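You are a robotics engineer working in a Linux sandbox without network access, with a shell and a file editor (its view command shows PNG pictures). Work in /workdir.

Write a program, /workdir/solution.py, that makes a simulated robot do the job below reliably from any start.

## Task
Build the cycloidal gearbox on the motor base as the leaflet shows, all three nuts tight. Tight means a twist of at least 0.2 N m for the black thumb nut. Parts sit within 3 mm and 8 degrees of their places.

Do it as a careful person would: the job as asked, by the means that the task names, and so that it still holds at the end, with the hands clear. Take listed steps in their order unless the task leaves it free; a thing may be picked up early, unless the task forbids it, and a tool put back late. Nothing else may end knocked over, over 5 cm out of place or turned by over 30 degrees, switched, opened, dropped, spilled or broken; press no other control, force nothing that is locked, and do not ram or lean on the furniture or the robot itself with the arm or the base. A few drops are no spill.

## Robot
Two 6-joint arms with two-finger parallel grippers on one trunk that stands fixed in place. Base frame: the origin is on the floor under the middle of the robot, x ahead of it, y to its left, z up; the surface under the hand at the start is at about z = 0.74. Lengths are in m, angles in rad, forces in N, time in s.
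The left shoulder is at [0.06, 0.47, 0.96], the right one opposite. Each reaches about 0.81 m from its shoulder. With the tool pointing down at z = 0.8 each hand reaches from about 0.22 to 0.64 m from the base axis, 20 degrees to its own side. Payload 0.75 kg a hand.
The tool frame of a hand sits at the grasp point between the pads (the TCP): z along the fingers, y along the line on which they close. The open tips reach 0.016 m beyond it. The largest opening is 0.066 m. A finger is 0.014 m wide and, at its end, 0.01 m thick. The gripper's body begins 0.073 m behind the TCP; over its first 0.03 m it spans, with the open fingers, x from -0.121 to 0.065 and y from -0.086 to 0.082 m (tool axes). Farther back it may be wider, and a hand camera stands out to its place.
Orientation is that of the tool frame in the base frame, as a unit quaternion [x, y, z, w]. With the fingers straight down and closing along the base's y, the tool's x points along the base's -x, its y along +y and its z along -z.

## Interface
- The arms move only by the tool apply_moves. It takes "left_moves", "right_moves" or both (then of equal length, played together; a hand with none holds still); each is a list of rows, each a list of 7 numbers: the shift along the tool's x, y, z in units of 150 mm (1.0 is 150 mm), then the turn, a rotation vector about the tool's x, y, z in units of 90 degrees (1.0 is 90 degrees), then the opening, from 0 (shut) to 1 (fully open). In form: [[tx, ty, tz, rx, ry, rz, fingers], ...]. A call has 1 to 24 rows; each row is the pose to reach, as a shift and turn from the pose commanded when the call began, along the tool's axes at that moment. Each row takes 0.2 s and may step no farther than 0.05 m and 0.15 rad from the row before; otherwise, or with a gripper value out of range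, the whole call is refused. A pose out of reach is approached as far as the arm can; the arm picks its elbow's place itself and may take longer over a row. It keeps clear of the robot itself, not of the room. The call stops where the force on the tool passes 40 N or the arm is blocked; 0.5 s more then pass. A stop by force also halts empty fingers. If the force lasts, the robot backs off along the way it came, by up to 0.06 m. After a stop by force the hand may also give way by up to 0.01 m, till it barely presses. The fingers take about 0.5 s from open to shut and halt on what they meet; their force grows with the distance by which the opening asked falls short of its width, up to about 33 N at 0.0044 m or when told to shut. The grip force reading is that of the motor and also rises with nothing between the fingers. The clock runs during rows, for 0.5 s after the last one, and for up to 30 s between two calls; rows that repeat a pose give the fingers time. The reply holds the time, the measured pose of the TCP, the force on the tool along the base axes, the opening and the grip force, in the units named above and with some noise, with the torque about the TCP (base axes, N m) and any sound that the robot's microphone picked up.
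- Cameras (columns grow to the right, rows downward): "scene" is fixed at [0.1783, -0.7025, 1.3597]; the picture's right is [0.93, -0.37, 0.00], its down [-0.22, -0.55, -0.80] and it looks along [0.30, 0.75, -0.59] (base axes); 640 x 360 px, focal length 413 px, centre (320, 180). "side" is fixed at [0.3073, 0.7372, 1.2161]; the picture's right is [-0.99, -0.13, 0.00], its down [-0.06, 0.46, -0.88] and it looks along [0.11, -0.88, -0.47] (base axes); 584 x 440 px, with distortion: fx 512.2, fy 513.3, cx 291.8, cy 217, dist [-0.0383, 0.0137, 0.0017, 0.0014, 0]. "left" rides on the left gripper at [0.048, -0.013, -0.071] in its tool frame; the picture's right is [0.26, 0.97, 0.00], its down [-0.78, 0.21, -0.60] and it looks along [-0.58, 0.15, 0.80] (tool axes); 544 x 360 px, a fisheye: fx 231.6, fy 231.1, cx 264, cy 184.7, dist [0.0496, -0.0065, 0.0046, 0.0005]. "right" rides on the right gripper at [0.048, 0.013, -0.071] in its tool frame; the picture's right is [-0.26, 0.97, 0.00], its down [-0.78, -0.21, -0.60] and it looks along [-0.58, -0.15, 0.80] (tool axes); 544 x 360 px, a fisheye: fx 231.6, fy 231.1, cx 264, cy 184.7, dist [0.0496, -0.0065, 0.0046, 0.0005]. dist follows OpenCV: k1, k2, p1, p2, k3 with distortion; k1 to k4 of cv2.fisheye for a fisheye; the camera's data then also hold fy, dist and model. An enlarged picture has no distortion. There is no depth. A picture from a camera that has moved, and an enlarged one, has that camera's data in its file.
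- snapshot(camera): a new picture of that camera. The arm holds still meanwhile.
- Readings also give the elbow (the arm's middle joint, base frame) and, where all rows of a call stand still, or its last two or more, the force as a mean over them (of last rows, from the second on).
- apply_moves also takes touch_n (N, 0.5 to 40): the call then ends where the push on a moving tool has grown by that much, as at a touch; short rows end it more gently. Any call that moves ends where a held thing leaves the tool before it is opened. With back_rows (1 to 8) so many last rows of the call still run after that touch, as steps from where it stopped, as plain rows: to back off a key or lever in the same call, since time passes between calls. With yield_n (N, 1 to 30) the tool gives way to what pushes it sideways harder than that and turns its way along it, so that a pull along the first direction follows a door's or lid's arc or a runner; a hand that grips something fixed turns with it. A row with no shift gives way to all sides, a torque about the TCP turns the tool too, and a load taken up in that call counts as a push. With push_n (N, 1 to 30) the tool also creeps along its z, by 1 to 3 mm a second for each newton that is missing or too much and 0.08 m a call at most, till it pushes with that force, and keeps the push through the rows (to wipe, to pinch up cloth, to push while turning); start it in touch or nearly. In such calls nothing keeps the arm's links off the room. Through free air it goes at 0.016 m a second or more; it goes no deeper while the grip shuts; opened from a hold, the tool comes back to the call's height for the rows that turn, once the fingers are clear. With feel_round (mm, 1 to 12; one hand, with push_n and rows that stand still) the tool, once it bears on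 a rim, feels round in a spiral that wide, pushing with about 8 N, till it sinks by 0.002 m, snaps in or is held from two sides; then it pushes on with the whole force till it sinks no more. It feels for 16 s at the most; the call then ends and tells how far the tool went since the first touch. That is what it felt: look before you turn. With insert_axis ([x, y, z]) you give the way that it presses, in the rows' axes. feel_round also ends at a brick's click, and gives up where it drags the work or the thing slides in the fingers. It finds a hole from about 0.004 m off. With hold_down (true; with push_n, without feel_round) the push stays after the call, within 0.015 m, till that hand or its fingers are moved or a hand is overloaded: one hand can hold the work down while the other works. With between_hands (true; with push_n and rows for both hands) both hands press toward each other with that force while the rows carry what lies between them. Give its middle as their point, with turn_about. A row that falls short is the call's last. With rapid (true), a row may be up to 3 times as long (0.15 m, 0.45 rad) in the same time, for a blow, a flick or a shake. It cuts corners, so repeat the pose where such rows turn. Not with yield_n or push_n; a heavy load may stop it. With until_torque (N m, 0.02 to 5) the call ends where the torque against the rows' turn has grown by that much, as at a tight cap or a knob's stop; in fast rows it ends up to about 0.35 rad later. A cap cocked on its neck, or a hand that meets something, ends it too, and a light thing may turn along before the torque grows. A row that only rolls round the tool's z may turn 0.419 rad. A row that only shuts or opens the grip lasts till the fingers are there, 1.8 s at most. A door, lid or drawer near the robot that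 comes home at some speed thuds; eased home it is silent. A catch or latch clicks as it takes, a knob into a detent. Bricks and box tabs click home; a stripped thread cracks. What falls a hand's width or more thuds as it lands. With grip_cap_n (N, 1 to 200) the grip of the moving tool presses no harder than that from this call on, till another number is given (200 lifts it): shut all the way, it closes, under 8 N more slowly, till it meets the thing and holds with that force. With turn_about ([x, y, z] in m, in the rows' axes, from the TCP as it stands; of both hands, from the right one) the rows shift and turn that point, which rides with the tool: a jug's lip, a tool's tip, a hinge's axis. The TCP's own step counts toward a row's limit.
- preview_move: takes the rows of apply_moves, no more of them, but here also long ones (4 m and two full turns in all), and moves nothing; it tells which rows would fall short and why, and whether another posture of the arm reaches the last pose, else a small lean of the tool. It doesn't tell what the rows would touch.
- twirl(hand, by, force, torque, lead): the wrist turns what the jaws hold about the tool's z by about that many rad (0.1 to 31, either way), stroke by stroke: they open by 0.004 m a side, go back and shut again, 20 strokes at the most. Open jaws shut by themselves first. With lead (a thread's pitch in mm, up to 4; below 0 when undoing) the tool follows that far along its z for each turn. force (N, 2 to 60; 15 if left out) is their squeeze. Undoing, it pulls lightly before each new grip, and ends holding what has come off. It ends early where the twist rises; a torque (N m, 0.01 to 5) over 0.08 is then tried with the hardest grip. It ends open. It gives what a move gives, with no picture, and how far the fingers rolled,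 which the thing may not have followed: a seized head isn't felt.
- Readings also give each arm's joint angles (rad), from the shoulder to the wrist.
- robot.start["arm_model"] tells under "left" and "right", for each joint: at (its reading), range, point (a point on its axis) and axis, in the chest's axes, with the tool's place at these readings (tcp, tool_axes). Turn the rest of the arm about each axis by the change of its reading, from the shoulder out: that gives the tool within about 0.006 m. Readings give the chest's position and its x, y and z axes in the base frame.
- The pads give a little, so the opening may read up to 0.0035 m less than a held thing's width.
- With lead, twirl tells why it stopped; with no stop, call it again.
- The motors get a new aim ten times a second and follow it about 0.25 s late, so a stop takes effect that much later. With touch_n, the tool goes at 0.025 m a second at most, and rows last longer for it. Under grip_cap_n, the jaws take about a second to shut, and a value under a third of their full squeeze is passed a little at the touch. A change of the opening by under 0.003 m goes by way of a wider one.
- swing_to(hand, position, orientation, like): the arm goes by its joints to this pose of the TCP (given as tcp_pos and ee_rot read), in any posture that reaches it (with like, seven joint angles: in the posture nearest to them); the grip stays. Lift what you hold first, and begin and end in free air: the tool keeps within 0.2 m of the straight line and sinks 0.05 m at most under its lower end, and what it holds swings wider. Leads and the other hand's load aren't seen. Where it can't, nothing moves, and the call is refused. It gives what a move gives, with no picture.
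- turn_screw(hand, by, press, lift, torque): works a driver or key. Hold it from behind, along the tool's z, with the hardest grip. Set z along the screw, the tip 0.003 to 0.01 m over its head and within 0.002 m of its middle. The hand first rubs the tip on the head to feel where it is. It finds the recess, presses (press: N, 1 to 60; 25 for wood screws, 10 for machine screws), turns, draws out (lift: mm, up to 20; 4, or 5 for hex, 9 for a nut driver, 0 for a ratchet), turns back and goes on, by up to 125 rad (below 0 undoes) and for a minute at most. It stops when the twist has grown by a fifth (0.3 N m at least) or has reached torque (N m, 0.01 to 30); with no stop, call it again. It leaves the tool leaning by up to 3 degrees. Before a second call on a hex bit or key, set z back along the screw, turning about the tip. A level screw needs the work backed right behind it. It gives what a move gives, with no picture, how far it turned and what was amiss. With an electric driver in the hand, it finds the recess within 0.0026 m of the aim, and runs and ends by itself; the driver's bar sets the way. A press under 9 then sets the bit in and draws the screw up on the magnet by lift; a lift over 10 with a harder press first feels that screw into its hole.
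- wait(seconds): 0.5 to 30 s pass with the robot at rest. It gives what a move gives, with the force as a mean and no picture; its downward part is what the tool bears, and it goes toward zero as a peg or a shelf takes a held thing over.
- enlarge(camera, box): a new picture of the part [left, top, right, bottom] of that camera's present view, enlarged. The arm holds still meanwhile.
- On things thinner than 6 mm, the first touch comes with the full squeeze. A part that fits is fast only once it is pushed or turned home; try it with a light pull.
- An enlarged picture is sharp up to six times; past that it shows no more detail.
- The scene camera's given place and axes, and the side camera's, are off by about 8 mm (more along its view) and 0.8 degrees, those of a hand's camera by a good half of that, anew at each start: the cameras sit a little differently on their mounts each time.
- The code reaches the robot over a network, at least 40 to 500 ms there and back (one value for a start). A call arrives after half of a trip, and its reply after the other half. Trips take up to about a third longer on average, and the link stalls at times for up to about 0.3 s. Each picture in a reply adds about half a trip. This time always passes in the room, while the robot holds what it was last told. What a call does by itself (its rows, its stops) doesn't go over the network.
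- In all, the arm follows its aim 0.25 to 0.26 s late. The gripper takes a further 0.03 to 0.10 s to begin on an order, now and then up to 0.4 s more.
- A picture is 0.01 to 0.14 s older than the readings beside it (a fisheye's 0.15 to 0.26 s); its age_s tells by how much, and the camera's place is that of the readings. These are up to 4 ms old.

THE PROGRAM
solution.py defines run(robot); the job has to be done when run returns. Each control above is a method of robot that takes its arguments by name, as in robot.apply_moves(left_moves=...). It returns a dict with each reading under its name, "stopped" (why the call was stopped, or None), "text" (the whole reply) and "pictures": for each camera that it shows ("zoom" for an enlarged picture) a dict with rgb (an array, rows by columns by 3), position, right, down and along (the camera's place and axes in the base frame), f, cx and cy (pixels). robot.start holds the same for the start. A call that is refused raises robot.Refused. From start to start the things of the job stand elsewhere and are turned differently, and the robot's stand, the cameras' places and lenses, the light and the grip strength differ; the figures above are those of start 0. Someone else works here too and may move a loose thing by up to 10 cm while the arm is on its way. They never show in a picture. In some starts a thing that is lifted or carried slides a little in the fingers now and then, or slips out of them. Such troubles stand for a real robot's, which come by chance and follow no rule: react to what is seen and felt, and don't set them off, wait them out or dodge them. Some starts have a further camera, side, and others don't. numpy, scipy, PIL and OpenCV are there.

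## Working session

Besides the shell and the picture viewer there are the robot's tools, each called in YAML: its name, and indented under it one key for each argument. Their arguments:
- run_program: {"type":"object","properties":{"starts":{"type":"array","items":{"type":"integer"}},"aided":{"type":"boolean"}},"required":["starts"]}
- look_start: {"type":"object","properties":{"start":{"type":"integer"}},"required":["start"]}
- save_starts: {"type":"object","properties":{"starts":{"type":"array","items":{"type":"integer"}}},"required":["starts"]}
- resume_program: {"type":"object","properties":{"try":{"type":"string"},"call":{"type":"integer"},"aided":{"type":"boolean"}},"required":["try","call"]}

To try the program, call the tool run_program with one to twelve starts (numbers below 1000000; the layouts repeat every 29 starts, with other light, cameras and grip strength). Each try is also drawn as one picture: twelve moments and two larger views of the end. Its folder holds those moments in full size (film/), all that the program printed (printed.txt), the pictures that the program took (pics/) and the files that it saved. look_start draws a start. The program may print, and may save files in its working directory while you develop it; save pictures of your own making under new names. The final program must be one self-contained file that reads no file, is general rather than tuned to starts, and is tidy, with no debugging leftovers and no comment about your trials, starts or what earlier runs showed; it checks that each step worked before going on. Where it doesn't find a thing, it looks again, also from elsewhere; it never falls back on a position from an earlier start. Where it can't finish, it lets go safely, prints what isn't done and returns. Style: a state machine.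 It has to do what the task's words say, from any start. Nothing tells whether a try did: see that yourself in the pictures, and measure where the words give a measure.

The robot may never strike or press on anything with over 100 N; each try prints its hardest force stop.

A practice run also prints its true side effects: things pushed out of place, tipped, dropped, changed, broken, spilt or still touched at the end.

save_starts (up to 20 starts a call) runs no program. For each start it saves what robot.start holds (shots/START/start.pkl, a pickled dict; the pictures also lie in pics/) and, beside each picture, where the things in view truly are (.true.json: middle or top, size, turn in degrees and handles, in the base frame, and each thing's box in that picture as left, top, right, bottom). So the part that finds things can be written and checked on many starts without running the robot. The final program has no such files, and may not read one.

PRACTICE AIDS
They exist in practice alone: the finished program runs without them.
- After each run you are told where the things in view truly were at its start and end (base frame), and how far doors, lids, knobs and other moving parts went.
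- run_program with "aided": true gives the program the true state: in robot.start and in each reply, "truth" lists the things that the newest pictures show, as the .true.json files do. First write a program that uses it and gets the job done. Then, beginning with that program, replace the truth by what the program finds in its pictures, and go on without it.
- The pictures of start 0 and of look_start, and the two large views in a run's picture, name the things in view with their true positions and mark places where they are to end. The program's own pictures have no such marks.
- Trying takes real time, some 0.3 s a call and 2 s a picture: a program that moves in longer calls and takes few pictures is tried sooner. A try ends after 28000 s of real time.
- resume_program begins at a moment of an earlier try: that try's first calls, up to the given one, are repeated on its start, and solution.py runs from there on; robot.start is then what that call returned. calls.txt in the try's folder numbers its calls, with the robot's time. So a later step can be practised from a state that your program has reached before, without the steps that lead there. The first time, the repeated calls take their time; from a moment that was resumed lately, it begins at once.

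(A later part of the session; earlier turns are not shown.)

```bash
cd /workdir && cat src/g_job.py
```

```text
# ---------------------------------------------------------------- the job

# Camera places for the left arm, mirrored for the right: to find the base, and from the base to learn the arm's errors.
FIRST_EYES = np.array([[0.2, 0.05, 1.1], [0.26, 0.16, 1.12], [0.24, -0.06, 1.08]])
ROUND_EYES = np.array([[-0.21, 0.19, 0.27], [-0.03, 0.3, 0.27], [0.11, 0.2, 0.26], [-0.13, -0.03, 0.2], [-0.06, 0.13, 0.17]])
# From the middle of the station, with the hand's heading and tilt: to look over the table.
TABLE_EYES = [([-0.11, 0.1, 0.28], 0.0, -0.12), ([0.03, 0.13, 0.28], 0.3, -0.05),
              ([0.08, 0.33, 0.28], -1.4, 0.0), ([-0.04, 0.33, 0.28], -1.7, 0.0)]
SURE, LIKELY = 0.6, 0.42
SETBACKS_PER_PART, STOPS_PER_PART = 12, 10
# The opening round a nut and the angles of the strokes: to run it down, and to tighten it.
SPINNING_WIDTH, LONG_STROKE = 0.036, 5.35
TIGHTENING_WIDTH, SHORT_STROKE = 0.044, 1.4
MOST_STROKES = 45
# The readings of the twist in a short stroke, and in N m those of a nut that bears on the cover or is tight.
READINGS, BEARING, TIGHT = 11, 0.15, 0.22


class Job:
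    """The state machine. Each state is a method that returns the next one."""

    def __init__(self, robot):
        self.robot = robot
        self.arms = [Arm(robot, name) for name in ("right", "left")]
        self.steps = leaflet_steps()
        self.gearbox = base_shape()
        self.base = self.view = self.seen = self.station = self.clutter = None
        self.views, self.close_ups, self.loose, self.built = [], [], [], []
        self.refuted, self.mishaps, self.twists = [], [], []
        self.losses = {kind: [] for kind in KINDS}
        self.thing = self.seat = self.route = self.grip = self.held = self.goal = self.height = None
        self.unchecked = False
        self.setbacks = self.stops = self.surveys = self.sunk = self.strokes = 0

    def run(self):
        state = self.prepare
        while state:
            try:
                state = state()
            except (Trouble, self.robot.Refused) as trouble:
                print("Setback:", trouble)
                self.setbacks += 1
                state = self.recover if self.setbacks <= SETBACKS_PER_PART else self.give_up

    # States: getting to know the station.

    def prepare(self):
        """Learns where the base is and how each arm errs."""
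        for arm in self.arms:
            self.arm = arm
            arm.swing(arm.rest_pose())
            arm.parked = True
        for arm in self.arms:
            self.use(arm)
            self.calibrate_arm(arm)
            self.overlook(arm, self.base.p)
        self.station = self.base.p
        return self.take_stock

    def survey(self):
        """Finds the base again and looks over it and the table anew, each time from a little elsewhere."""
        self.surveys += 1
        self.views, self.close_ups = [], []
        for arm in sorted(self.arms, key=lambda other: other is not self.arm):
            self.use(arm)
            arm.opening = 1.0
            for eye in ROUND_EYES[[0, 2]]:
                arm.visit(arm.gaze(self.base.p + eye * [1, arm.side, 1], self.base.p))
                self.views.append((arm, arm.photograph()))
                if len(self.views) == 1:
                    self.relocate_base(self.views[0][1])
                self.take_close_up()
            self.overlook(arm, self.station + np.r_[polar(0.025, 2.4 * self.surveys), 0])
        missing = self.steps and len(self.things(self.steps[0][0].kind)) < len(self.steps[0])
        return self.search_gearbox if missing else self.take_stock

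    def search_gearbox(self):
        """Looks whether the missing part has come to rest on the gearbox, perhaps in a seat."""
        seats = self.steps[0]
        fit = find_on_gearbox(self.close_ups, seats, self.base, placed(self.gearbox.solids, self.base))
        found = clearest(seats[0].kind, [(fit.certainty, fit.pose)], self.refuted, 0.55)
        if not found:
            return self.take_stock
        for seat in seats:
            if seat.holds(self.base.inverse() @ fit.pose):
                self.seat, self.goal, self.unchecked = seat, seat.pose, True
                return self.revisit
        self.loose.append(Thing(seats[0].kind, seats[0].kind.settled(fit.pose)))
        return self.take_stock

    def take_stock(self):
        """Finds the parts that are still needed in the wide views. One that has caused a setback may have toppled."""
        top = TableTop([arm.register(view) for arm, view in self.views], self.station, placed(BASE_DRUMS, self.base))
        self.clutter = top.clutter
        for kind in KINDS:
            known = [thing for thing in self.things(kind) if thing.pose.p[2] < TABLE + PLATE / 2]
            before, self.loose = self.occupied(), [thing for thing in self.loose if thing not in known]
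            wanted = sum(seat.kind is kind for step in self.steps for seat in step) - len(self.things(kind))
            if wanted > 0:
                sought = self.setbacks > 0 and kind is self.steps[0][0].kind
                matches = [(1.1, thing.pose) for thing in known] + top.standing(kind, self.occupied())
                matches += top.lying(kind, before, self.losses[kind]) if sought else []
                self.loose += clearest(kind, matches, self.refuted, 0.6 if sought else 0.9)[:wanted]
        if self.unchecked and len(self.things(self.seat.kind)) < len(self.steps[0]):
            return self.revisit
        self.unchecked = False
        return self.choose

    # States: fetching a part.

    def choose(self):
        """Pairs the parts of the leaflet's next step with their seats, and takes the easiest pair. Strays go first."""
        if not self.steps:
            return self.finish
        seats = self.steps[0]
        kind = seats[0].kind
        things = self.things(kind)
        if not things:
            raise Trouble("no %s is found" % kind.name)
        things = [thing for thing in things if thing.toppled or thing.pose.p[2] > TABLE + PLATE / 2] or things
        starts = [self.stance(thing) for thing in things]
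        routes = [Route(self.arms, self.room(), kind, self.base @ seat.pose) for seat in seats]
        costs = np.array([[min((start.costs + route.seat.prospects()).min(), 6) + 0.01 * min(start.costs.min(), 99)
                           for route in routes] for start in starts])
        row, column = min(zip(*linear_sum_assignment(costs)), key=lambda pair: costs[pair])
        self.thing, self.seat, self.route = things[row], seats[column], routes[column]
        try:
            arm, self.grip = self.planner().choose_grip(starts[row])
        except Trouble:
            self.refute()
            raise
        self.use(arm)
        return self.approach

    def approach(self):
        """Looks at the part from just above. What that shows may call for another grip, and so another look."""
        for _ in range(4):
            self.arm.opening = (self.thing.kind.grip_width + OPEN_BY) / SPAN
            self.arm.travel(self.over_thing(max(0.02, 0.062 - self.thing.kind.height)))
            self.examine(0.015, fit_fallen if self.surveys else fit_resting)
            arm, self.grip = self.planner().choose_grip(self.stance(self.thing), self.arm)
            if arm is self.arm and length(self.over_thing(0).minus(arm.tool)[3:]) < 0.2:
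                return self.take
            self.use(arm)
        raise Trouble("the %s looks different from each side" % self.thing.kind.name)

    def take(self):
        """Takes a last look and grips the part. Each is round where it is gripped, so its turn need not move the hand."""
        arm, thing, before = self.arm, self.thing, self.thing.pose
        arm.go((self.over_thing(0.007), 0.05))
        self.examine(0.005, fit_resting)
        self.grip = Pose(R=rot_z(-(before.inverse() @ thing.pose).yaw)) @ self.grip
        arm.descend(self.over_thing(0.005), thing.pose @ self.grip, 0.02)
        arm.set_width(0)
        if not arm.grips(thing.kind.grip_width):
            self.refute()
            raise Trouble("the fingers do not close on the %s" % thing.kind.name)
        self.loose.remove(thing)
        self.held, self.sunk, self.strokes = arm.tool.inverse() @ thing.pose, 0, 0
        arm.lift(0.04)
        return self.bring

    def bring(self):
        """Sees how the part lies in the fingers, and carries it to where that grip serves best."""
        self.check_hold()
        spin, self.goal = self.planner().choose_goal(self.arm, self.held.inverse())
        if spin is None:
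            self.arm.travel(self.holding(self.goal, 0.06))
            return self.set_down
        self.goal = self.seat.pose @ spin
        self.arm.travel(self.holding(self.base @ self.goal, max(0.066, self.seat.entry + 0.015) - self.goal.p[2]))
        return self.insert

    def set_down(self):
        """Puts the part on the table, to be gripped anew."""
        kind = self.thing.kind
        self.check_hold()
        if self.touch_down(self.goal) > 0.007:
            raise Trouble("the %s does not reach the table" % kind.name)
        self.loose.append(Thing(kind, kind.settled(self.goal)))
        self.let_go(OPEN_BY)
        self.stops += 1
        if self.stops > STOPS_PER_PART:
            raise Trouble("no grip on the %s serves" % kind.name)
        return self.choose

    # States: building a part in.

    def insert(self):
        """Lines the part up with its seat by sight, and lowers it."""
        arm, height = self.arm, self.seat.entry - self.goal.p[2]
        arm.go((self.holding(self.sight(with_hold=True) @ self.goal, height + 0.007), 0.025))
        self.lower(self.sight() @ self.goal, height + 0.003)
        held, seat = self.held, self.sight(with_hold=True) @ self.goal
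        short = max((seat.inverse() @ arm.tool @ way).p[2] for way in (held, self.held))
        if short > self.seat.drop:
            raise Trouble("the %s stops %.0f mm short of its seat" % (self.thing.kind.name, short / MM))
        self.unchecked = True
        self.let_go(RELEASE_BY)
        return self.inspect

    def inspect(self):
        fit = self.measure()
        if self.height > self.goal.p[2] + 0.7 * self.seat.drop:
            self.loose.append(Thing(self.seat.kind, fit.pose))
            self.unchecked = False
            raise Trouble("the %s does not stay down on its seat" % self.seat.kind.name)
        return self.screw if self.seat.kind is NUT else self.complete

    def revisit(self):
        """Looks at a seat from another side, after a setback with its part."""
        stance = Stance(self.arms, self.room(), self.seat.kind, self.base @ self.goal, is_seat=True)
        costs = stance.costs + 0.5 * np.cos(HEADINGS - 2.1 * self.setbacks)
        which, row, column = np.unravel_index(costs.argmin(), costs.shape)
        self.use(self.arms[which])
        self.arm.opening = (self.seat.kind.grip_width + 2 * OPEN_BY) / SPAN
        self.arm.travel((stance.pose @ grip_on(self.seat.kind, HEADINGS[column], TILTS[row])).shifted(UP * 0.06))
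        return self.inspect

    def screw(self):
        """Runs the nut down toward the cover with long strokes of the wrist and a light grip."""
        spanner = self.approach_nut(SPINNING_WIDTH, 0)
        arm, before, sink = self.arm, self.height, LONG_STROKE / (2 * np.pi) * NUT_PITCH
        count = int((self.thread_left() - spanner.spinning_ends()) / sink)
        if count < 1:
            return self.tighten
        arm.descend(spanner.spinning().shifted(UP * 0.02), spanner.spinning(), 0.03)
        arm.steady()
        wound = spanner.spinning() @ Pose(R=rot_z(-LONG_STROKE / 2))
        for stroke in range(count):
            arm.roll(-LONG_STROKE * (1 if stroke else 0.5))
            if length(arm.tool.p - wound.p) > 0.0025:
                arm.settle(wound)
                arm.steady()
            self.grip_nut(14)
            self.sunk += sink
            arm.roll(LONG_STROKE)
            arm.set_width(SPINNING_WIDTH)
        arm.roll(-LONG_STROKE / 2)
        arm.lift(0.025)
        self.measure()
        if before - self.height < 0.3 * count * sink - 0.0003:
            raise Trouble("the nut does not run down its stud")
        return self.screw if self.thread_left() - spanner.spinning_ends() > sink else self.tighten

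    def tighten(self):
        """Turns the nut a short stroke with the hardest grip, until the twist has stood high for a while."""
        spanner = self.approach_nut(TIGHTENING_WIDTH, SHORT_STROKE / 2)
        arm, sink, highest = self.arm, SHORT_STROKE / (2 * np.pi) * NUT_PITCH, max(self.twists, default=0)
        strain = np.clip(np.subtract(self.twists, BEARING), 0, 0.08).sum()
        if strain > 2 and highest >= TIGHT and self.height < NUT_HOME + 0.0015:
            print("A nut is tight, at a twist of %.2f N m." % highest)
            return self.complete
        self.strokes += 1
        if self.strokes > MOST_STROKES:
            raise Trouble("the nut does not get tight")
        stages = 1 if self.thread_left() > 1.5 * sink and highest < BEARING else READINGS
        angles = np.linspace(-0.5, 0.5, stages + 1) * SHORT_STROKE
        arm.descend(spanner.tightening(angles[0]).shifted(UP * 0.02), spanner.tightening(angles[0]), 0.1)
        arm.steady()
        self.grip_nut(200)
        self.sunk += sink
        for start, end in zip(angles, angles[1:]):
            rows = (4 if max(self.twists, default=0) > BEARING else 1) * READINGS // stages
            arm.sweep([spanner.tightening(angle) for angle in np.linspace(start, end, rows + 1)])
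            self.twists.append(arm.twist())
        arm.set_width(TIGHTENING_WIDTH)
        arm.go((spanner.tightening(end).shifted(UP * 0.02), 0.05), (spanner.hovering(), 0.1))
        return self.tighten

    def complete(self):
        pose = self.goal.shifted(UP * (NUT_HOME - self.goal.p[2])) if self.seat.kind is NUT else self.goal
        self.built.append(Thing(self.seat.kind, pose))
        self.gearbox.include(self.seat.kind.shape, pose)
        self.steps[0].remove(self.seat)
        self.steps = [step for step in self.steps if step]
        self.setbacks, self.stops, self.unchecked, self.mishaps, self.twists = 0, 0, False, [], []
        return self.choose

    # States: setbacks and the end.

    def recover(self):
        """Gets the hand clear and picks the job up where it stands."""
        self.mishaps.append(self.arm.tool)
        self.twists = []
        self.back_off()
        if self.station is None:
            return self.prepare
        if self.held:
            return self.bring if self.setbacks % 3 else self.put_aside
        return self.revisit if self.unchecked and self.setbacks % 3 else self.survey

    def put_aside(self):
        """Puts what the hand holds down on a free place, by feel."""
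        if self.held:
            self.route.avoid_seat(self.stance(self.thing))
            goal = self.planner().choose_goal(self.arm, self.held.inverse())[1]
            self.arm.travel(self.holding(goal, 0.06))
            self.touch_down(goal)
            self.let_go(OPEN_BY)
        return self.survey

    def give_up(self):
        for action in (self.back_off, self.put_aside, self.back_off, *(arm.park for arm in self.arms)):
            try:
                action()
            except (Trouble, self.robot.Refused) as trouble:
                print("While stopping:", trouble)
        print("Not done:", ", ".join("%d x %s" % (len(step), step[0].kind.name) for step in self.steps) or "clearing the hands")

    def finish(self):
        for arm in self.arms:
            self.arm = arm
            arm.park()
        print("The gearbox is built and its three nuts are tight.")

    # Looking.

    def calibrate_arm(self, arm):
        """Finds the base and sights it, and the fingers, from all round."""
        mirror = np.array([1, arm.side, 1])
        for eye in FIRST_EYES:
            arm.visit(arm.gaze(eye * mirror, self.base.p if self.base else [0.45, -0.03, 0.8], 0.15), 1.0)
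            if not arm.sighted("fingers"):
                self.learn(*find_fingers(arm), "fingers")
            self.views.append((arm, arm.photograph()))
            ring = find_ring(self.views[-1][1])
            view = arm.photograph((ring.p, 0.075))
            self.learn(view, fit_base(view, ring), "base")
            if arm.sighted("base"):
                break
        else:
            raise Trouble("the motor base is not found")
        for eye in ROUND_EYES:
            arm.visit(arm.gaze(self.base.p + eye * mirror, self.base.p))
            if arm.sighted("fingers") < 2:
                self.learn(*find_fingers(arm), "fingers")
            self.views.append((arm, arm.photograph()))
            view = arm.photograph((self.base.p, 0.085))
            self.learn(view, fit_roughly_known(view, BASE, [self.base], 0.04), "base")
        if arm.sighted("base") < 4 or not arm.sighted("fingers"):
            raise Trouble("the %s camera does not see well enough" % arm.name)

    def learn(self, view, fit, landmark):
        if fit.score > SURE and fit.count > (200 if landmark == "base" else 60):
            self.arm.note(view, fit, landmark)
            if landmark == "base":
                self.base = calibrate(self.arms, self.base or fit.pose)
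            else:
                calibrate([self.arm], self.base or Pose())

    def overlook(self, arm, middle):
        for eye, heading, tilt in TABLE_EYES:
            arm.visit(arm.eye_at(middle + np.multiply(eye, [1, arm.side, 1]), leaning(heading * arm.side, tilt)))
            self.views.append((arm, arm.photograph()))

    def relocate_base(self, wide_view):
        fit = fit_roughly_known(self.arm.photograph((self.base.p, 0.085)), self.gearbox, [self.base], 0.012)
        if fit.score < SURE:
            guess = scan(self.gearbox, [wide_view], [self.base], grid(0.13, 0.004), 0.003)[0]
            turns = [guess @ Pose(R=rot_z(angle)) for angle in np.arange(0, 2 * np.pi, 0.06)]
            moved = fit_roughly_known(self.arm.photograph((guess.p, 0.085)), self.gearbox, turns, 0.009)
            fit = moved if moved.score > fit.score + 0.05 else fit
        if fit.score < LIKELY:
            raise Trouble("the motor base is not found")
        self.base = standing(fit.pose.p, fit.pose.yaw)

    def take_close_up(self):
        """Keeps a view of the gearbox, placed by the gearbox itself, in which only the edges of other things count."""
        view = self.arm.photograph((self.base.p + UP * 0.015, 0.08))
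        fit = fit_roughly_known(view, self.gearbox, [self.base], 0.012)
        if fit.score > LIKELY:
            view.pose = self.base @ fit.pose.inverse() @ view.pose
        view.discount(self.gearbox, self.base)
        self.close_ups.append(view)

    def examine(self, reach, fitter):
        thing = self.thing
        fit = fitter(self.arm.photograph(thing.ball(reach)), thing, reach, placed(self.gearbox.solids, self.base))
        if fit.score < max(thing.kind.share, SURE * (fit.pose.lean > 0.4)):
            self.refute()
            raise Trouble("the %s is not where it was seen" % thing.kind.name)
        thing.pose = thing.kind.settled(fit.pose)

    def refute(self):
        self.loose.remove(self.thing)
        self.refuted.append(self.thing)

    def check_hold(self, view=None):
        """Makes sure that the part is still in the fingers, and measures how it lies there."""
        arm, kind = self.arm, self.thing.kind
        if not arm.grips(kind.grip_width):
            raise Trouble("the %s is not in the fingers" % kind.name)
        view = view or arm.photograph(Thing(kind, arm.tool @ self.held).ball(0.01))
        if kind.radius < kind.grip_width / 2 + MM:
            view = arm.between_fingers(view)
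        skew = 0.05 if self.thing.toppled else 0.01
        fit = fit_gripped(view, kind, arm.tool, self.held, placed(self.gearbox.solids, self.base), skew)
        if fit.score < min(kind.share, LIKELY):
            raise Trouble("the %s is not seen in the fingers" % kind.name)
        self.held = arm.tool.inverse() @ fit.pose

    def sight(self, with_hold=False):
        """Takes one picture of the gearbox and of what the hand holds. Returns the base's pose in it."""
        arm, balls, solids = self.arm, [(self.base.p + UP * 0.01, 0.062)], []
        if self.held:
            balls.append(Thing(self.thing.kind, arm.tool @ self.held).ball(0.0))
        self.view = arm.photograph(*balls)
        if with_hold:
            self.check_hold(self.view)
        if self.held:
            solids = placed(self.thing.kind.shape.solids + np.array([0, 0, 0.0015, 0, 0]), arm.tool @ self.held)
        fit = fit_gearbox(self.view, self.gearbox, self.base, solids)
        if fit.score < LIKELY:
            raise Trouble("the base is not where it was seen")
        self.base = standing(fit.pose.p, fit.pose.yaw)
        return fit.pose

    def measure(self):
        """Fits the part on its seat, and so finds its height over the base."""
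        self.seen = self.sight()
        fit = fit_seated(self.view, self.seat.kind, self.seen @ self.goal, placed(self.gearbox.solids, self.seen))
        if fit.score < min(self.seat.kind.share, LIKELY):
            raise Trouble("the %s is not seen on its seat" % self.seat.kind.name)
        self.height = self.seen.inverse()(fit.pose.p)[2]
        return fit

    # Helpers.

    def things(self, kind):
        return [thing for thing in self.loose if thing.kind is kind]

    def occupied(self, without=None):
        """Points all over the gearbox and the loose parts."""
        on_base = np.concatenate([rings(BASE_DRUMS), *(thing.points() for thing in self.built)])
        return np.concatenate([self.base(on_base), *(thing.points() for thing in self.loose if thing is not without)])

    def room(self, without=None):
        return Room(self.station, np.r_[self.occupied(without), self.clutter], self.mishaps)

    def planner(self):
        return Righting(self.arms, self.room(without=self.thing), self.thing) if self.thing.toppled else self.route

    def stance(self, thing):
        return Stance(self.arms, self.room(without=thing), thing.kind, thing.pose)

    def use(self, arm):
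        """Only one arm is over the table at a time."""
        if arm is not self.arm:
            self.arm.park()
        self.arm = arm

    def over_thing(self, clearance):
        """The gripping pose, raised till the fingertips are so far over the part."""
        tool = self.thing.pose @ self.grip
        return tool.shifted(UP * (self.thing.points()[:, 2].max() + clearance - tool(TIP * MM)[2]))

    def holding(self, pose, height):
        """The tool's pose that holds the part so far over a pose."""
        return pose.shifted(height * (pose.R[:, 2] if pose.lean < 0.1 else UP)) @ self.held.inverse()

    def lower(self, pose, height):
        """Lowers the part from a height to a little under its seat, in short stages as long as it follows.

        Where it sticks on the way, a small circle eases it in."""
        circle = np.c_[np.r_[polar(0.0025, np.arange(10) * np.pi / 4), [[0, 0]]], np.zeros(11)]
        self.arm.go((self.holding(pose, height), 0.01))
        for stage in np.linspace(height, -0.003, int((height + 0.003) / 0.0055) + 2)[1:]:
            miss = self.arm.go((self.holding(pose, stage), 0.015))[2]
            if min(miss, stage + miss) > 0.003:
                miss = self.arm.go(*((self.holding(pose.shifted(shift), stage), 0.01) for shift in circle))[2]
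            if miss > 0.005:
                return

    def touch_down(self, pose):
        """Lowers the part till it meets something. Returns at what height over the pose that was."""
        self.arm.go((self.holding(pose, 0.016), 0.05))
        for stage in np.arange(0.008, -0.01, -0.004):
            miss = self.arm.go((self.holding(pose, stage), 0.015))[2]
            if miss > 0.003:
                break
        return stage + miss

    def let_go(self, play):
        kind, self.held = self.thing.kind, None
        self.arm.set_width(kind.grip_width + play)
        self.arm.lift(kind.height - kind.grip_height + 0.025)

    def approach_nut(self, width, swing):
        """Goes over the nut on its stud and measures it. Returns the way to turn it."""
        home = [*self.goal.p[:2], NUT_HOME]
        spanner = Spanner(self.arms, self.base(home), swing)
        self.use(spanner.arm)
        self.arm.opening = width / SPAN
        self.arm.travel(spanner.hovering())
        self.measure()
        spanner.home = self.seen(home)
        return spanner

    def thread_left(self):
        """How far the nut has yet to sink: by the strokes made, unless it is seen to stand clearly higher."""
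        return max(self.goal.p[2] - self.sunk, self.height - 0.0005) - NUT_HOME

    def grip_nut(self, force):
        self.arm.set_width(0, force)
        if not self.arm.grips(NUT.grip_width):
            raise Trouble("the fingers do not close on the nut")

    def back_off(self):
        """Lets go of anything but a part that is being carried, and raises the hand."""
        arm = self.arm
        arm.read(self.robot.wait(seconds=0.5))
        if self.held and not arm.grips(self.thing.kind.grip_width):
            self.held = None
            self.losses[self.thing.kind].append(arm.tool.p)
        if not self.held and arm.opening == 0:
            arm.set_width(arm.width + 0.008)
        arm.withdraw()


def run(robot):
    Job(robot).run()
```

```bash
cd /workdir && for s in 24 25 26 27; do echo == $s; grep -c . runs/046_start$s/trace.txt; grep -E "^\s*[0-9]+ t[0-9]+ (screw|tighten|recover|revisit|put_aside|take_stock|search)" runs/046_start$s/trace.txt | cut -c1-260 | head -24; done
```

```text
== 24
132
  61 t178 take_stock [('co', 0.463, -0.213), ('di', 0.539, 0.258), ('fl', 0.446, 0.242), ('ca', 0.33, -0.215), ('nu', 0.611, -0.051), ('nu', 0.327, 0.089), ('nu', 0.253, -0.209), ('ro', 0.629, 0.127), ('ro', 0.334, 0.043), ('ro', 0.613, 0.043), ('ro', 0.566, 0
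  301 t915 recover 
  339 t1005 search_gearbox ongear 0.20/1602 (-1.7,1.2,18.1) lean 0.04 
  339 t1068 take_stock [('co', 0.536, -0.199), ('nu', 0.327, 0.089), ('nu', 0.611, -0.051), ('nu', 0.253, -0.209)] 
  389 t1265 screw base 0.53/1322 (0.3,0.2,-1.0,0.8) seated 0.87 (-0.2,-0.0,-0.3,-0.0) go (0.6,0.1,-1.5) w25.3 w36.1 go (0.8,-0.3,0.2) w25.3 w36.3 w25.0 w35.8 w25.0 w35.9 w25.2 w36.1 w25.1 w35.9 w24.9 w36.0 go (-0.1,-0.1,-1.8) base 0.55/1297 (0.1,0.1,-1.0,-13.9
  426 t1449 tighten base 0.55/1427 (0.0,0.3,-1.2,0.1) seated 0.86 (-0.4,-0.2,-6.4,0.0) go (1.0,-0.0,0.0) w24.8 T6 T2 T5 T5 T4 T14 T6 T11 T22 T27 T28 w44.2 go (-0.0,0.1,-0.1) 
  444 t1517 tighten base 0.55/1411 (0.0,-0.1,-1.2,2.5) seated 0.86 (-0.3,-0.0,-6.4,-0.0) go (0.9,-0.3,-0.3) w24.6 T24 T38 T28 T19 T25 T29 T22 T26 T35 T20 T13 w43.6 go (0.6,-0.2,0.1) 
  462 t1608 tighten base 0.55/1392 (-0.2,-0.0,-1.2,-2.2) seated 0.86 (-0.3,0.0,-6.5,-0.0) go (0.2,-0.4,0.5) w24.4 T21 T19 T39 T26 T21 T32 T27 T23 T35 T27 T15 w43.8 go (0.5,0.3,-0.0) 
  480 t1694 tighten base 0.56/1400 (0.3,0.3,-0.9,-1.3) seated 0.86 (-0.4,0.1,-6.6,-0.0) go (0.0,-0.7,0.8) w24.6 T28 T21 T34 T32 T12 T24 T27 T23 T28 T30 T21 w43.9 go (-0.0,-0.4,0.9) 
  498 t1783 tighten base 0.55/1396 (0.1,0.0,-0.8,-2.5) seated 0.86 (-0.4,-0.1,-6.7,0.0) 
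  526 t1897 screw base 0.64/1346 (-0.3,-0.4,0.4,-0.5) seated 0.88 (-0.0,0.1,0.1,0.0) go (-0.9,0.9,-1.2) w25.2 w36.1 w25.7 w36.0 w25.6 w36.0 w25.4 w36.0 w25.5 w35.3 w25.3 w35.8 w24.9 w36.3 go (-0.3,0.0,-1.3) base 0.66/1378 (0.1,0.2,0.7,1.9) seated 0.87 (-0.3,-0
  561 t2084 tighten base 0.66/1487 (0.1,-0.3,0.3,0.4) seated 0.87 (-0.3,-0.1,-5.9,-0.0) go (0.7,0.4,-0.1) w24.6 T13 T17 T22 T32 T28 T20 T27 T31 T20 T13 T27 w44.5 go (-0.1,0.1,2.2) 
  579 t2155 tighten base 0.66/1471 (-0.1,-0.1,0.3,0.3) seated 0.87 (-0.3,-0.1,-5.9,-0.0) go (0.5,-0.2,-1.8) w24.3 T22 T36 T25 T18 T30 T24 T19 T31 T25 T14 T16 w44.4 go (1.2,0.8,2.6) 
  597 t2229 tighten base 0.66/1466 (-0.1,-0.0,0.3,-0.7) seated 0.88 (-0.3,-0.1,-6.1,-0.0) go (0.2,-1.2,-0.9) w24.4 T17 T33 T31 T16 T22 T27 T17 T25 T35 T24 T14 w43.7 go (0.4,0.4,2.4) 
  615 t2312 tighten base 0.66/1470 (0.1,0.1,0.6,0.2) seated 0.88 (-0.2,-0.1,-6.0,-0.0) go (1.1,-1.3,-0.2) w24.4 T20 T25 T37 T21 T18 T29 T23 T18 T29 T26 T13 w43.8 go (0.3,-0.7,1.1) 
  633 t2375 tighten base 0.68/1470 (-0.1,-0.0,0.4,-2.2) seated 0.87 (-0.3,-0.1,-6.1,0.0) 
  655 t2483 screw base 0.49/1406 (-0.1,1.1,0.9,-4.5) seated 0.86 (0.2,-0.1,-0.4,-0.0) go (0.8,1.9,-0.6) go (-0.7,1.5,-1.3) w25.0 w36.2 go (-0.9,1.0,-2.4) w25.1 w35.8 go (-0.1,1.8,-2.6) go (0.8,1.8,-1.4) w25.7 w36.2 w25.8 w35.8 go (-0.1,1.1,-1.4) w25.8 w35.9 go
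  694 t2583 screw base 0.50/1405 (-0.0,0.1,0.7,0.1) seated 0.87 (0.3,-0.1,-1.9,0.0) go (0.6,0.4,-1.6) go (0.2,1.0,-1.6) w25.8 w35.6 w26.0 w36.1 go (-0.6,0.4,-1.4) base 0.49/1456 (0.4,0.4,0.7,5.3) seated 0.86 (0.3,-0.2,-3.7,0.0) 
  711 t2628 tighten base 0.50/1309 (-0.5,-0.5,0.5,0.7) seated 0.86 (0.3,-0.1,-3.5,0.0) go (0.2,-0.2,-0.7) w24.6 T-6 w44.4 go (0.5,0.4,-1.4) 
  719 t2657 tighten base 0.48/1313 (0.5,0.3,1.2,-7.5) seated 0.86 (0.0,-0.4,-3.9,0.0) go (0.1,-0.5,-0.4) w24.5 T-6 w44.4 go (-0.6,1.4,-2.3) 
  727 t2679 tighten base 0.49/1285 (0.5,-0.5,0.9,-4.8) seated 0.87 (0.2,-0.1,-3.8,-0.0) go (-0.2,-0.4,0.3) w24.7 T-3 w43.6 go (0.8,0.2,-1.8) 
  735 t2702 tighten base 0.49/1278 (-0.2,0.5,0.8,-1.9) seated 0.86 (0.0,-0.4,-4.3,0.0) go (0.7,-0.2,-1.2) w25.1 T-4 w43.9 go (1.1,0.5,-2.6) 
  743 t2726 tighten base 0.51/1316 (0.2,-0.7,0.4,2.6) seated 0.86 (0.3,-0.3,-4.4,0.0) go (0.4,0.1,-0.5) w24.7 T-6 w44.2 go (0.9,1.0,-2.2) 
  751 t2755 tighten base 0.50/1292 (0.5,0.6,0.5,10.4) seated 0.86 (0.4,-0.4,-4.6,0.0) go (0.3,-0.1,-1.2) w24.5 T-8 w44.6 go (0.5,0.5,-1.4) 
== 25
129
  61 t181 take_stock [('co', 0.528, -0.187), ('di', 0.464, 0.211), ('fl', 0.561, -0.085), ('ca', 0.352, -0.226), ('nu', 0.605, 0.126), ('nu', 0.32, -0.18), ('nu', 0.326, -0.01), ('ro', 0.374, -0.188), ('ro', 0.345, 0.321), ('ro', 0.302, -0.054), ('ro', 0.546, 
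  382 t1254 screw base 0.61/1359 (0.8,0.8,1.9,-3.3) seated 0.87 (-0.4,0.0,-0.5,0.0) go (0.3,0.8,0.4) w25.1 w35.6 w25.1 w35.9 w25.2 w36.0 w24.8 w35.8 w25.2 w35.7 w24.9 w35.7 go (-0.7,-1.3,-1.9) w25.4 w36.4 go (-0.3,-0.9,-2.9) base 0.62/1342 (-0.5,-0.9,0.3,2.3) 
  419 t1428 tighten base 0.62/1519 (-0.0,0.1,0.4,0.3) seated 0.86 (-0.4,-0.0,-6.4,0.0) go (-0.4,-0.2,0.5) w24.7 T-0 T2 T4 T3 T8 T11 T12 T20 T27 T36 T26 w43.8 go (0.5,-1.4,-1.4) 
  437 t1493 tighten base 0.62/1493 (0.1,0.1,0.3,0.9) seated 0.88 (-0.4,-0.0,-6.4,0.0) go (0.4,0.3,0.9) w25.0 T24 T24 T17 T29 T27 T21 T13 T27 T16 T26 T32 w43.8 go (0.1,-0.8,-2.1) 
  455 t1569 tighten base 0.62/1502 (-0.1,-0.3,0.4,-0.4) seated 0.87 (-0.5,-0.1,-6.3,0.0) go (0.2,0.5,0.6) w25.0 T14 T24 T17 T24 T29 T21 T11 T24 T23 T14 T26 w43.6 go (0.1,-1.4,-1.2) 
  473 t1648 tighten base 0.62/1502 (0.2,-0.3,0.3,0.0) seated 0.87 (-0.4,-0.0,-6.4,0.0) go (0.7,0.8,0.4) w24.9 T12 T25 T22 T15 T28 T25 T19 T17 T24 T16 T27 w43.6 go (-0.2,-0.6,-3.3) 
  491 t1722 tighten base 0.63/1487 (0.1,0.2,0.4,0.5) seated 0.86 (-0.5,-0.0,-6.5,0.0) 
  516 t1808 screw base 0.57/1297 (0.4,-0.0,0.3,0.8) seated 0.87 (-0.4,-0.3,-0.5,-0.0) go (0.2,0.6,-0.9) go (-0.1,0.3,-0.5) w24.7 w36.3 go (-1.0,1.8,-4.0) go (-0.5,1.2,-1.0) w25.4 w36.2 w25.2 w36.5 w25.0 w35.7 go (0.2,1.0,0.3) w25.1 w36.0 w25.2 w35.9 w25.2 w36.
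  558 t1966 tighten base 0.57/1443 (-0.1,0.0,0.1,0.9) seated 0.87 (-0.4,-0.2,-6.4,-0.0) go (-0.5,0.8,0.8) w24.2 T9 T14 T20 T19 T11 T32 T26 T18 T8 T25 T25 w43.5 go (-0.3,1.4,1.9) 
  576 t2040 tighten base 0.57/1440 (-0.0,-0.3,0.1,-3.2) seated 0.88 (-0.5,-0.4,-6.4,-0.0) go (-0.4,0.4,-0.1) w24.3 T33 T23 T8 T27 T21 T17 T23 T28 T14 T16 T25 w44.3 go (0.2,1.4,0.7) 
  594 t2136 tighten base 0.57/1448 (0.1,0.0,0.1,-0.9) seated 0.87 (-0.5,-0.4,-6.3,-0.0) go (-1.0,1.6,-0.0) w24.6 T28 T24 T15 T19 T30 T16 T25 T27 T19 T13 T16 w44.5 go (-0.5,1.3,0.6) 
  612 t2206 tighten base 0.58/1424 (-0.1,-0.1,0.2,-3.6) seated 0.88 (-0.5,-0.4,-6.4,-0.0) go (-1.2,1.2,-1.4) go (-1.2,1.3,-0.9) w24.5 T21 T28 T24 T10 T19 T25 T17 T25 T32 T18 T14 w44.4 go (-0.6,2.5,-1.1) 
  631 t2272 tighten base 0.57/1457 (-0.4,0.2,0.2,-2.8) seated 0.87 (-0.5,-0.4,-6.3,-0.0) 
  655 t2350 screw base 0.56/1290 (-0.1,-0.8,1.1,10.4) seated 0.85 (-0.2,-0.1,-0.1,-0.0) go (0.9,-0.9,0.8) w25.8 w36.0 go (1.5,-0.5,0.5) w26.0 w35.6 w26.2 w35.8 go (0.2,-2.5,-2.1) go (2.1,0.3,2.2) w26.1 w35.8 go (1.0,-1.3,-1.1) w26.4 w35.8 go (-1.2,-1.5,-2.9) b
  692 t2497 tighten base 0.58/1197 (-0.1,-0.2,1.2,-0.5) seated 0.86 (-0.3,0.1,-4.3,0.0) go (0.3,-0.2,-2.1) w24.7 T5 w44.4 go (-0.2,-0.0,-2.6) 
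  700 t2520 tighten base 0.59/1202 (0.1,-0.5,1.2,-6.4) seated 0.86 (-0.2,0.2,-4.7,0.0) go (0.5,-0.2,0.3) w24.6 T1 w44.7 go (-0.1,0.1,-1.9) 
  708 t2543 tighten base 0.59/1215 (0.7,-0.7,1.1,-13.0) seated 0.86 (-0.2,0.1,-4.9,0.0) go (0.8,-0.9,-0.7) w24.4 T-1 w43.5 go (-1.7,-2.0,-3.7) 
  716 t2568 tighten base 0.58/1232 (0.6,-0.3,1.1,-12.2) seated 0.86 (-0.2,0.1,-5.1,0.0) go (-0.0,-1.0,-1.2) w25.0 T0 w44.0 go (0.7,-0.2,-2.5) 
  724 t2589 tighten base 0.58/1215 (0.8,-0.6,1.1,-14.1) seated 0.87 (-0.2,0.1,-5.3,-0.0) go (-0.4,-0.3,-1.4) w24.5 T4 w43.6 go (-0.6,-0.5,-2.3) 
  732 t2613 tighten base 0.58/1267 (0.9,-0.8,1.2,-19.4) seated 0.86 (-0.2,0.1,-5.6,0.0) go (1.2,-0.8,-0.7) w24.4 T-8 w44.3 go (-0.8,-0.1,-2.8) 
  740 t2638 tighten base 0.58/1281 (0.9,-1.1,0.9,-20.2) seated 0.86 (-0.2,0.0,-5.8,0.0) go (0.7,-0.9,0.4) w24.5 T-5 w43.6 go (-0.7,0.0,-2.8) 
  748 t2663 tighten base 0.59/1269 (0.1,0.0,1.1,1.2) seated 0.86 (-0.3,-0.0,-6.0,0.0) go (1.6,-0.8,1.0) w24.6 T3 T1 T1 T5 T-3 T7 T13 T15 T23 T28 T17 w44.0 go (-0.6,-1.1,-2.6) 
  766 t2710 tighten base 0.58/1294 (1.4,-1.4,1.3,-26.5) seated 0.85 (-0.2,-0.0,-6.3,-0.0) go (0.8,-0.6,-0.3) w24.5 T38 T25 T26 T15 T9 T16 T10 T15 T9 T17 T24 w44.2 go (-0.3,-0.4,-3.1) 
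  784 t2775 tighten base 0.58/1331 (1.6,-2.1,1.2,-42.1) seated 0.85 (-0.2,-0.0,-6.3,0.0) go (0.7,-0.3,0.4) w24.6 T35 T26 T18 T21 T26 T20 T19 T21 T12 T18 T31 w44.3 go (0.6,-0.0,-3.0) 
== 26
124
  61 t176 take_stock [('co', 0.609, -0.332), ('di', 0.509, 0.174), ('fl', 0.591, -0.176), ('ca', 0.42, 0.039), ('nu', 0.326, -0.251), ('nu', 0.5, 0.067), ('nu', 0.29, -0.3), ('ro', 0.336, 0.008), ('ro', 0.318, -0.112), ('ro', 0.302, -0.019), ('ro', 0.429, 0.07
  222 t735 recover 
  260 t817 search_gearbox ongear 0.43/278 (-31.6,-46.9,-1.5) lean 0.08 
  260 t836 take_stock [('co', 0.609, -0.331), ('di', 0.508, 0.173), ('fl', 0.591, -0.176), ('nu', 0.5, 0.069), ('nu', 0.324, -0.251), ('nu', 0.289, -0.301), ('ro', 0.424, 0.264)] 
  398 t1357 screw base 0.62/1258 (-0.3,-0.1,0.1,0.8) seated 0.87 (-0.2,-0.2,-0.6,-0.0) go (0.1,0.3,0.3) w25.3 w36.4 w25.2 w35.6 w24.9 w36.0 w25.0 w36.1 w25.2 w36.1 w25.3 w36.3 w24.9 w36.1 go (0.1,-0.8,-3.0) base 0.62/1244 (0.2,-0.1,0.4,0.6) seated 0.87 (-0.1,-
  433 t1536 tighten base 0.63/1424 (0.0,0.0,0.4,-0.0) seated 0.87 (-0.1,-0.2,-6.5,-0.0) go (1.7,-1.0,0.4) w24.8 T5 T7 T12 T22 T30 T36 T26 T35 T36 T30 T31 w44.4 go (-0.0,0.2,-0.8) 
  451 t1600 tighten base 0.63/1423 (-0.1,-0.4,0.2,7.0) seated 0.87 (-0.0,-0.3,-6.5,-0.0) go (-0.2,0.4,0.8) w24.8 T28 T28 T40 T32 T26 T41 T34 T20 T30 T38 T27 w44.7 go (-0.8,0.1,-1.1) 
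  469 t1663 tighten base 0.63/1430 (0.2,0.0,0.3,-1.5) seated 0.88 (-0.1,-0.3,-6.6,-0.0) go (0.6,-0.1,0.1) w24.4 T38 T27 T30 T36 T27 T36 T40 T30 T18 T39 T27 w44.5 go (-1.1,0.7,-1.8) 
  487 t1742 tighten base 0.62/1421 (-0.1,-0.1,0.5,0.8) seated 0.87 (-0.0,-0.2,-6.7,-0.0) 
  512 t1831 screw base 0.48/1840 (-0.8,-1.0,-0.5,0.1) seated 0.83 (0.1,-0.3,-0.8,0.0) go (-0.2,-1.0,0.2) w25.2 w36.3 w25.0 w36.0 w25.2 w36.2 w25.0 w35.9 go (-0.7,0.3,1.0) w25.3 w35.8 go (-1.1,-0.5,-1.3) w25.3 w36.0 go (-1.0,0.6,-0.1) w25.3 w36.3 go (-1.0,-1.8,
  556 t1998 tighten base 0.49/1801 (-0.1,-0.0,1.1,0.3) seated 0.85 (0.1,-0.3,-6.9,0.0) go (-0.3,-0.0,-0.0) w24.5 T21 T18 T34 T37 T38 T28 T25 T36 T24 T26 T40 w43.4 go (-0.7,-0.3,-1.3) 
  574 t2103 tighten base 0.47/1840 (0.2,-0.1,1.1,-0.5) seated 0.85 (0.1,-0.3,-7.0,-0.0) go (0.2,-1.8,-0.3) w24.7 T20 T34 T35 T23 T21 T29 T28 T30 T20 T42 T31 w43.5 go (-0.9,0.8,-3.5) 
  592 t2199 tighten base 0.48/1814 (0.0,0.2,0.9,-0.6) seated 0.85 (0.1,-0.2,-6.8,0.0) go (-0.2,-0.5,-1.1) w24.5 T36 T31 T21 T40 T30 T22 T26 T33 T31 T38 T31 w43.7 go (-1.1,0.1,-3.2) 
  610 t2271 tighten base 0.48/1815 (-0.1,-0.2,0.6,-2.2) seated 0.85 (0.1,-0.2,-6.6,-0.0) 
  634 t2345 screw base 0.57/1306 (-0.2,-0.2,1.1,0.5) seated 0.83 (0.2,0.2,-0.3,-0.0) go (0.3,1.3,-0.3) go (-1.2,-1.0,-4.9) go (-0.3,-0.1,-3.9) w24.9 w35.9 w25.2 w36.3 w25.4 w36.1 w25.7 w36.2 go (0.2,0.6,-0.4) w25.6 w36.5 w25.6 w36.5 w25.6 w36.3 go (0.8,0.4,-4.
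  674 t2518 tighten base 0.56/1293 (0.0,-0.3,0.9,-0.5) seated 0.85 (0.1,-0.1,-5.3,-0.0) go (0.0,-1.0,-1.2) w24.5 T7 T-4 T9 T-2 T-2 T4 T8 T9 T10 T13 T11 w44.3 go (-0.5,1.5,-5.1) 
  692 t2565 tighten base 0.55/1297 (-0.1,-0.1,1.6,-7.1) seated 0.85 (-0.2,-0.0,-5.7,0.0) go (0.9,-0.1,-1.0) w24.5 T7 T-5 T-3 T6 T1 T-2 T6 T2 T4 T2 T2 w44.3 go (-0.0,-0.0,-4.1) 
  710 t2607 tighten base 0.55/1291 (0.4,-0.0,0.7,1.8) seated 0.85 (-0.1,-0.2,-5.6,-0.0) go (0.9,-0.3,-2.9) go (1.3,-0.3,-3.1) go (2.7,-0.5,-4.5) w24.3 T8 T-1 T-3 T2 T0 T-1 T7 T6 T2 T3 T5 w44.2 go (-0.7,-0.9,-4.3) 
  730 t2663 tighten base 0.55/1296 (0.5,0.4,1.1,-0.5) seated 0.84 (-0.1,-0.0,-6.2,-0.0) go (0.7,-0.7,-1.0) w24.9 T0 T3 T-0 T2 T1 T4 T8 T8 T11 T20 T30 w43.7 go (0.5,-0.1,-4.0) 
  748 t2706 tighten base 0.55/1292 (-0.3,-0.5,0.9,2.9) seated 0.85 (-0.1,-0.1,-5.9,-0.0) go (0.5,-1.2,-0.9) w24.6 T37 T42 T26 T26 T17 T21 T10 T36 T26 T27 T39 w44.3 go (0.7,-1.4,-3.8) 
  766 t2768 tighten base 0.54/1303 (1.5,-1.0,1.0,-23.6) seated 0.84 (-0.2,-0.3,-6.4,-0.0) go (2.1,-0.4,-1.0) go (2.0,0.4,-0.4) w24.6 T36 T37 T23 T22 T32 T22 T24 T40 T31 T26 T32 w44.5 go (1.8,-0.8,-3.0) 
  785 t2827 tighten base 0.58/1310 (0.7,-0.9,1.3,-16.2) seated 0.87 (0.0,-0.2,-6.4,-0.0) go (0.8,-1.0,-0.7) w24.5 T34 T44 T29 T25 T37 T31 T25 T37 T27 T18 T27 w44.1 go (0.4,-0.2,-3.7) 
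  803 t2883 tighten base 0.58/1328 (1.1,-0.4,1.4,-14.4) seated 0.84 (-0.1,-0.1,-6.4,-0.0) 
== 27
129
  62 t175 take_stock [('co', 0.499, -0.147), ('di', 0.505, 0.265), ('fl', 0.587, -0.019), ('ca', 0.468, 0.133), ('nu', 0.595, -0.177), ('nu', 0.323, -0.012), ('nu', 0.311, 0.07), ('ro', 0.59, 0.077), ('ro', 0.565, 0.24), ('ro', 0.419, 0.126), ('ro', 0.343, 0.1
  334 t1042 screw base 0.51/1286 (0.0,0.0,-1.0,-3.3) seated 0.87 (-0.5,-0.2,0.0,-0.0) go (0.4,-0.9,0.0) go (0.1,-0.5,-0.8) w24.8 w36.0 w24.9 w36.0 w25.4 w36.4 w24.8 w35.9 w25.0 w36.2 w25.1 w36.0 w25.2 w36.1 go (-0.0,-0.1,-1.8) base 0.52/1289 (0.1,0.2,-0.4,-4.8
  371 t1179 tighten base 0.53/1405 (-0.2,-0.1,-0.4,1.3) seated 0.87 (-0.4,-0.2,-5.9,-0.0) go (-0.0,-0.7,0.7) w24.6 T4 T6 T12 T7 T10 T14 T28 T23 T9 T14 T21 w43.9 go (1.2,0.4,-0.1) 
  389 t1245 tighten base 0.54/1418 (0.1,0.4,-0.5,0.2) seated 0.87 (-0.3,0.0,-6.3,0.0) go (1.2,1.1,0.1) w24.6 T27 T18 T17 T12 T14 T12 T23 T22 T26 T22 T17 w43.8 go (-1.1,-0.3,1.5) 
  407 t1320 tighten base 0.53/1382 (0.1,-0.5,-0.7,-6.2) seated 0.87 (-0.5,-0.0,-6.1,-0.0) go (-0.7,-0.7,-0.7) w24.6 T18 T9 T18 T28 T15 T10 T31 T10 T15 T20 T20 w44.0 go (1.7,0.6,0.2) 
  425 t1402 tighten base 0.53/1390 (-0.2,0.2,-0.4,-3.4) seated 0.86 (-0.6,-0.1,-6.4,-0.0) go (0.5,0.5,-0.6) w24.6 T23 T12 T20 T30 T16 T12 T17 T18 T18 T26 T21 w44.1 go (0.3,-0.7,0.6) 
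  443 t1479 tighten base 0.54/1400 (-0.0,0.1,-1.1,3.6) seated 0.87 (-0.4,0.1,-6.2,0.0) go (0.4,0.2,-1.1) w24.8 T24 T22 T16 T26 T18 T6 T27 T21 T17 T27 T19 w43.7 go (1.6,-0.7,1.5) 
  461 t1551 tighten base 0.54/1377 (-0.1,-0.0,-0.4,-1.2) seated 0.86 (-0.3,0.1,-6.2,0.0) go (0.5,0.7,-0.6) w25.0 T27 T11 T17 T28 T19 T8 T22 T25 T11 T24 T22 w43.9 go (0.9,1.7,-1.3) 
  479 t1622 tighten base 0.54/1368 (-0.1,0.1,-0.6,-3.6) seated 0.87 (-0.4,-0.0,-6.0,-0.0) 
  505 t1697 screw base 0.62/1395 (-0.1,0.0,0.2,-0.5) seated 0.87 (0.0,-0.5,-0.4,-0.0) go (0.3,-1.0,-1.3) go (-0.4,-0.4,-1.9) w25.2 w36.0 w25.2 w36.2 w25.2 w36.3 w25.4 w36.1 w25.5 w36.4 w25.3 w36.0 w25.0 w35.8 go (-0.3,-0.3,-1.3) base 0.63/1389 (-0.1,0.1,0.3,1.
  542 t1845 tighten base 0.63/1534 (-0.2,0.1,0.1,0.2) seated 0.87 (-0.1,-0.4,-6.5,-0.0) go (-0.0,0.5,-0.7) w24.5 T13 T22 T21 T22 T27 T30 T15 T14 T21 T19 T14 w43.6 go (-0.8,1.1,0.6) 
  560 t1903 tighten base 0.63/1546 (-0.1,-0.2,0.0,-1.3) seated 0.86 (-0.0,-0.5,-6.4,-0.0) go (-1.4,-0.4,-1.9) go (-1.2,-0.8,-1.8) w24.7 T17 T9 T21 T17 T17 T18 T18 T20 T31 T12 T13 w43.8 go (-0.4,0.8,1.0) 
  579 t1983 tighten base 0.63/1531 (0.2,0.2,0.2,-0.5) seated 0.88 (0.0,-0.5,-6.2,-0.0) go (-1.1,-0.1,-1.9) go (0.6,0.2,-1.4) w24.4 T12 T22 T22 T16 T14 T29 T17 T17 T25 T18 T12 w43.8 go (-1.3,1.1,-1.6) 
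  598 t2079 tighten base 0.63/1563 (-0.1,-0.2,0.3,-0.5) seated 0.87 (-0.1,-0.5,-6.3,-0.0) go (-0.6,0.8,-0.6) w24.4 T16 T21 T29 T16 T15 T35 T19 T17 T37 T17 T13 w43.9 go (-0.6,1.5,0.3) 
  616 t2148 tighten base 0.64/1565 (-0.2,0.2,0.3,0.6) seated 0.87 (-0.0,-0.4,-6.2,-0.0) go (-1.0,1.7,-0.2) w24.5 T15 T21 T27 T17 T8 T25 T22 T15 T30 T21 T12 w43.9 go (-1.9,1.4,-0.5) 
  634 t2214 tighten base 0.63/1578 (0.0,-0.2,0.1,-3.6) seated 0.86 (0.2,-0.6,-6.1,-0.0) go (-1.2,0.8,-0.6) w24.6 T15 T17 T33 T14 T12 T28 T21 T18 T26 T24 T10 w43.5 go (-1.9,1.8,-0.5) 
  652 t2288 tighten base 0.61/1605 (-0.2,0.0,0.2,-3.1) seated 0.86 (0.2,-0.4,-6.1,-0.0) 
  678 t2365 screw base 0.51/1384 (0.1,-0.2,0.3,-1.4) seated 0.85 (0.5,-0.3,-0.6,0.0) go (0.1,-0.4,-1.1) w24.8 w36.0 w25.8 w35.8 w25.8 w35.7 go (1.2,0.8,-2.9) go (0.5,2.3,-2.7) w25.8 w35.7 w25.9 w35.9 go (-0.6,0.2,-2.8) base 0.50/1409 (0.0,-0.0,0.4,0.7) seated 
  708 t2512 tighten base 0.50/1325 (-0.2,0.2,0.5,0.8) seated 0.85 (0.5,-0.3,-3.9,0.0) go (-0.2,0.8,-1.0) w24.3 T0 w44.6 go (0.5,1.2,-2.7) 
  716 t2534 tighten base 0.47/1328 (0.6,0.4,1.1,-5.4) seated 0.84 (0.1,-0.4,-4.4,0.0) go (-0.1,-0.2,-1.6) w24.8 T2 w43.5 go (0.7,0.9,-2.7) 
  724 t2551 tighten base 0.49/1309 (-0.2,-0.5,0.5,2.3) seated 0.84 (0.2,-0.2,-4.3,0.0) go (0.0,2.1,-2.8) go (-0.4,1.0,-1.7) w24.6 T-6 w43.7 go (1.1,0.6,-3.6) 
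  733 t2578 tighten base 0.49/1332 (0.3,0.7,0.7,12.2) seated 0.85 (0.2,-0.1,-4.4,-0.0) go (0.7,0.6,-1.0) w24.8 T-2 w44.2 go (1.4,1.2,-3.8) 
  741 t2599 tighten base 0.51/1330 (0.2,0.1,0.6,3.0) seated 0.84 (0.2,-0.2,-4.7,0.0) go (0.7,1.5,-2.0) go (1.2,1.3,0.8) w24.4 T-2 w43.8 go (0.6,1.0,-2.8) 
  750 t2624 tighten base 0.52/1348 (0.7,0.7,0.8,13.2) seated 0.85 (0.2,-0.2,-5.0,0.0) go (0.0,1.0,-2.2) go (-0.3,0.6,-1.6) w24.5 T-3 w43.7 go (0.3,1.2,-4.1) 
```

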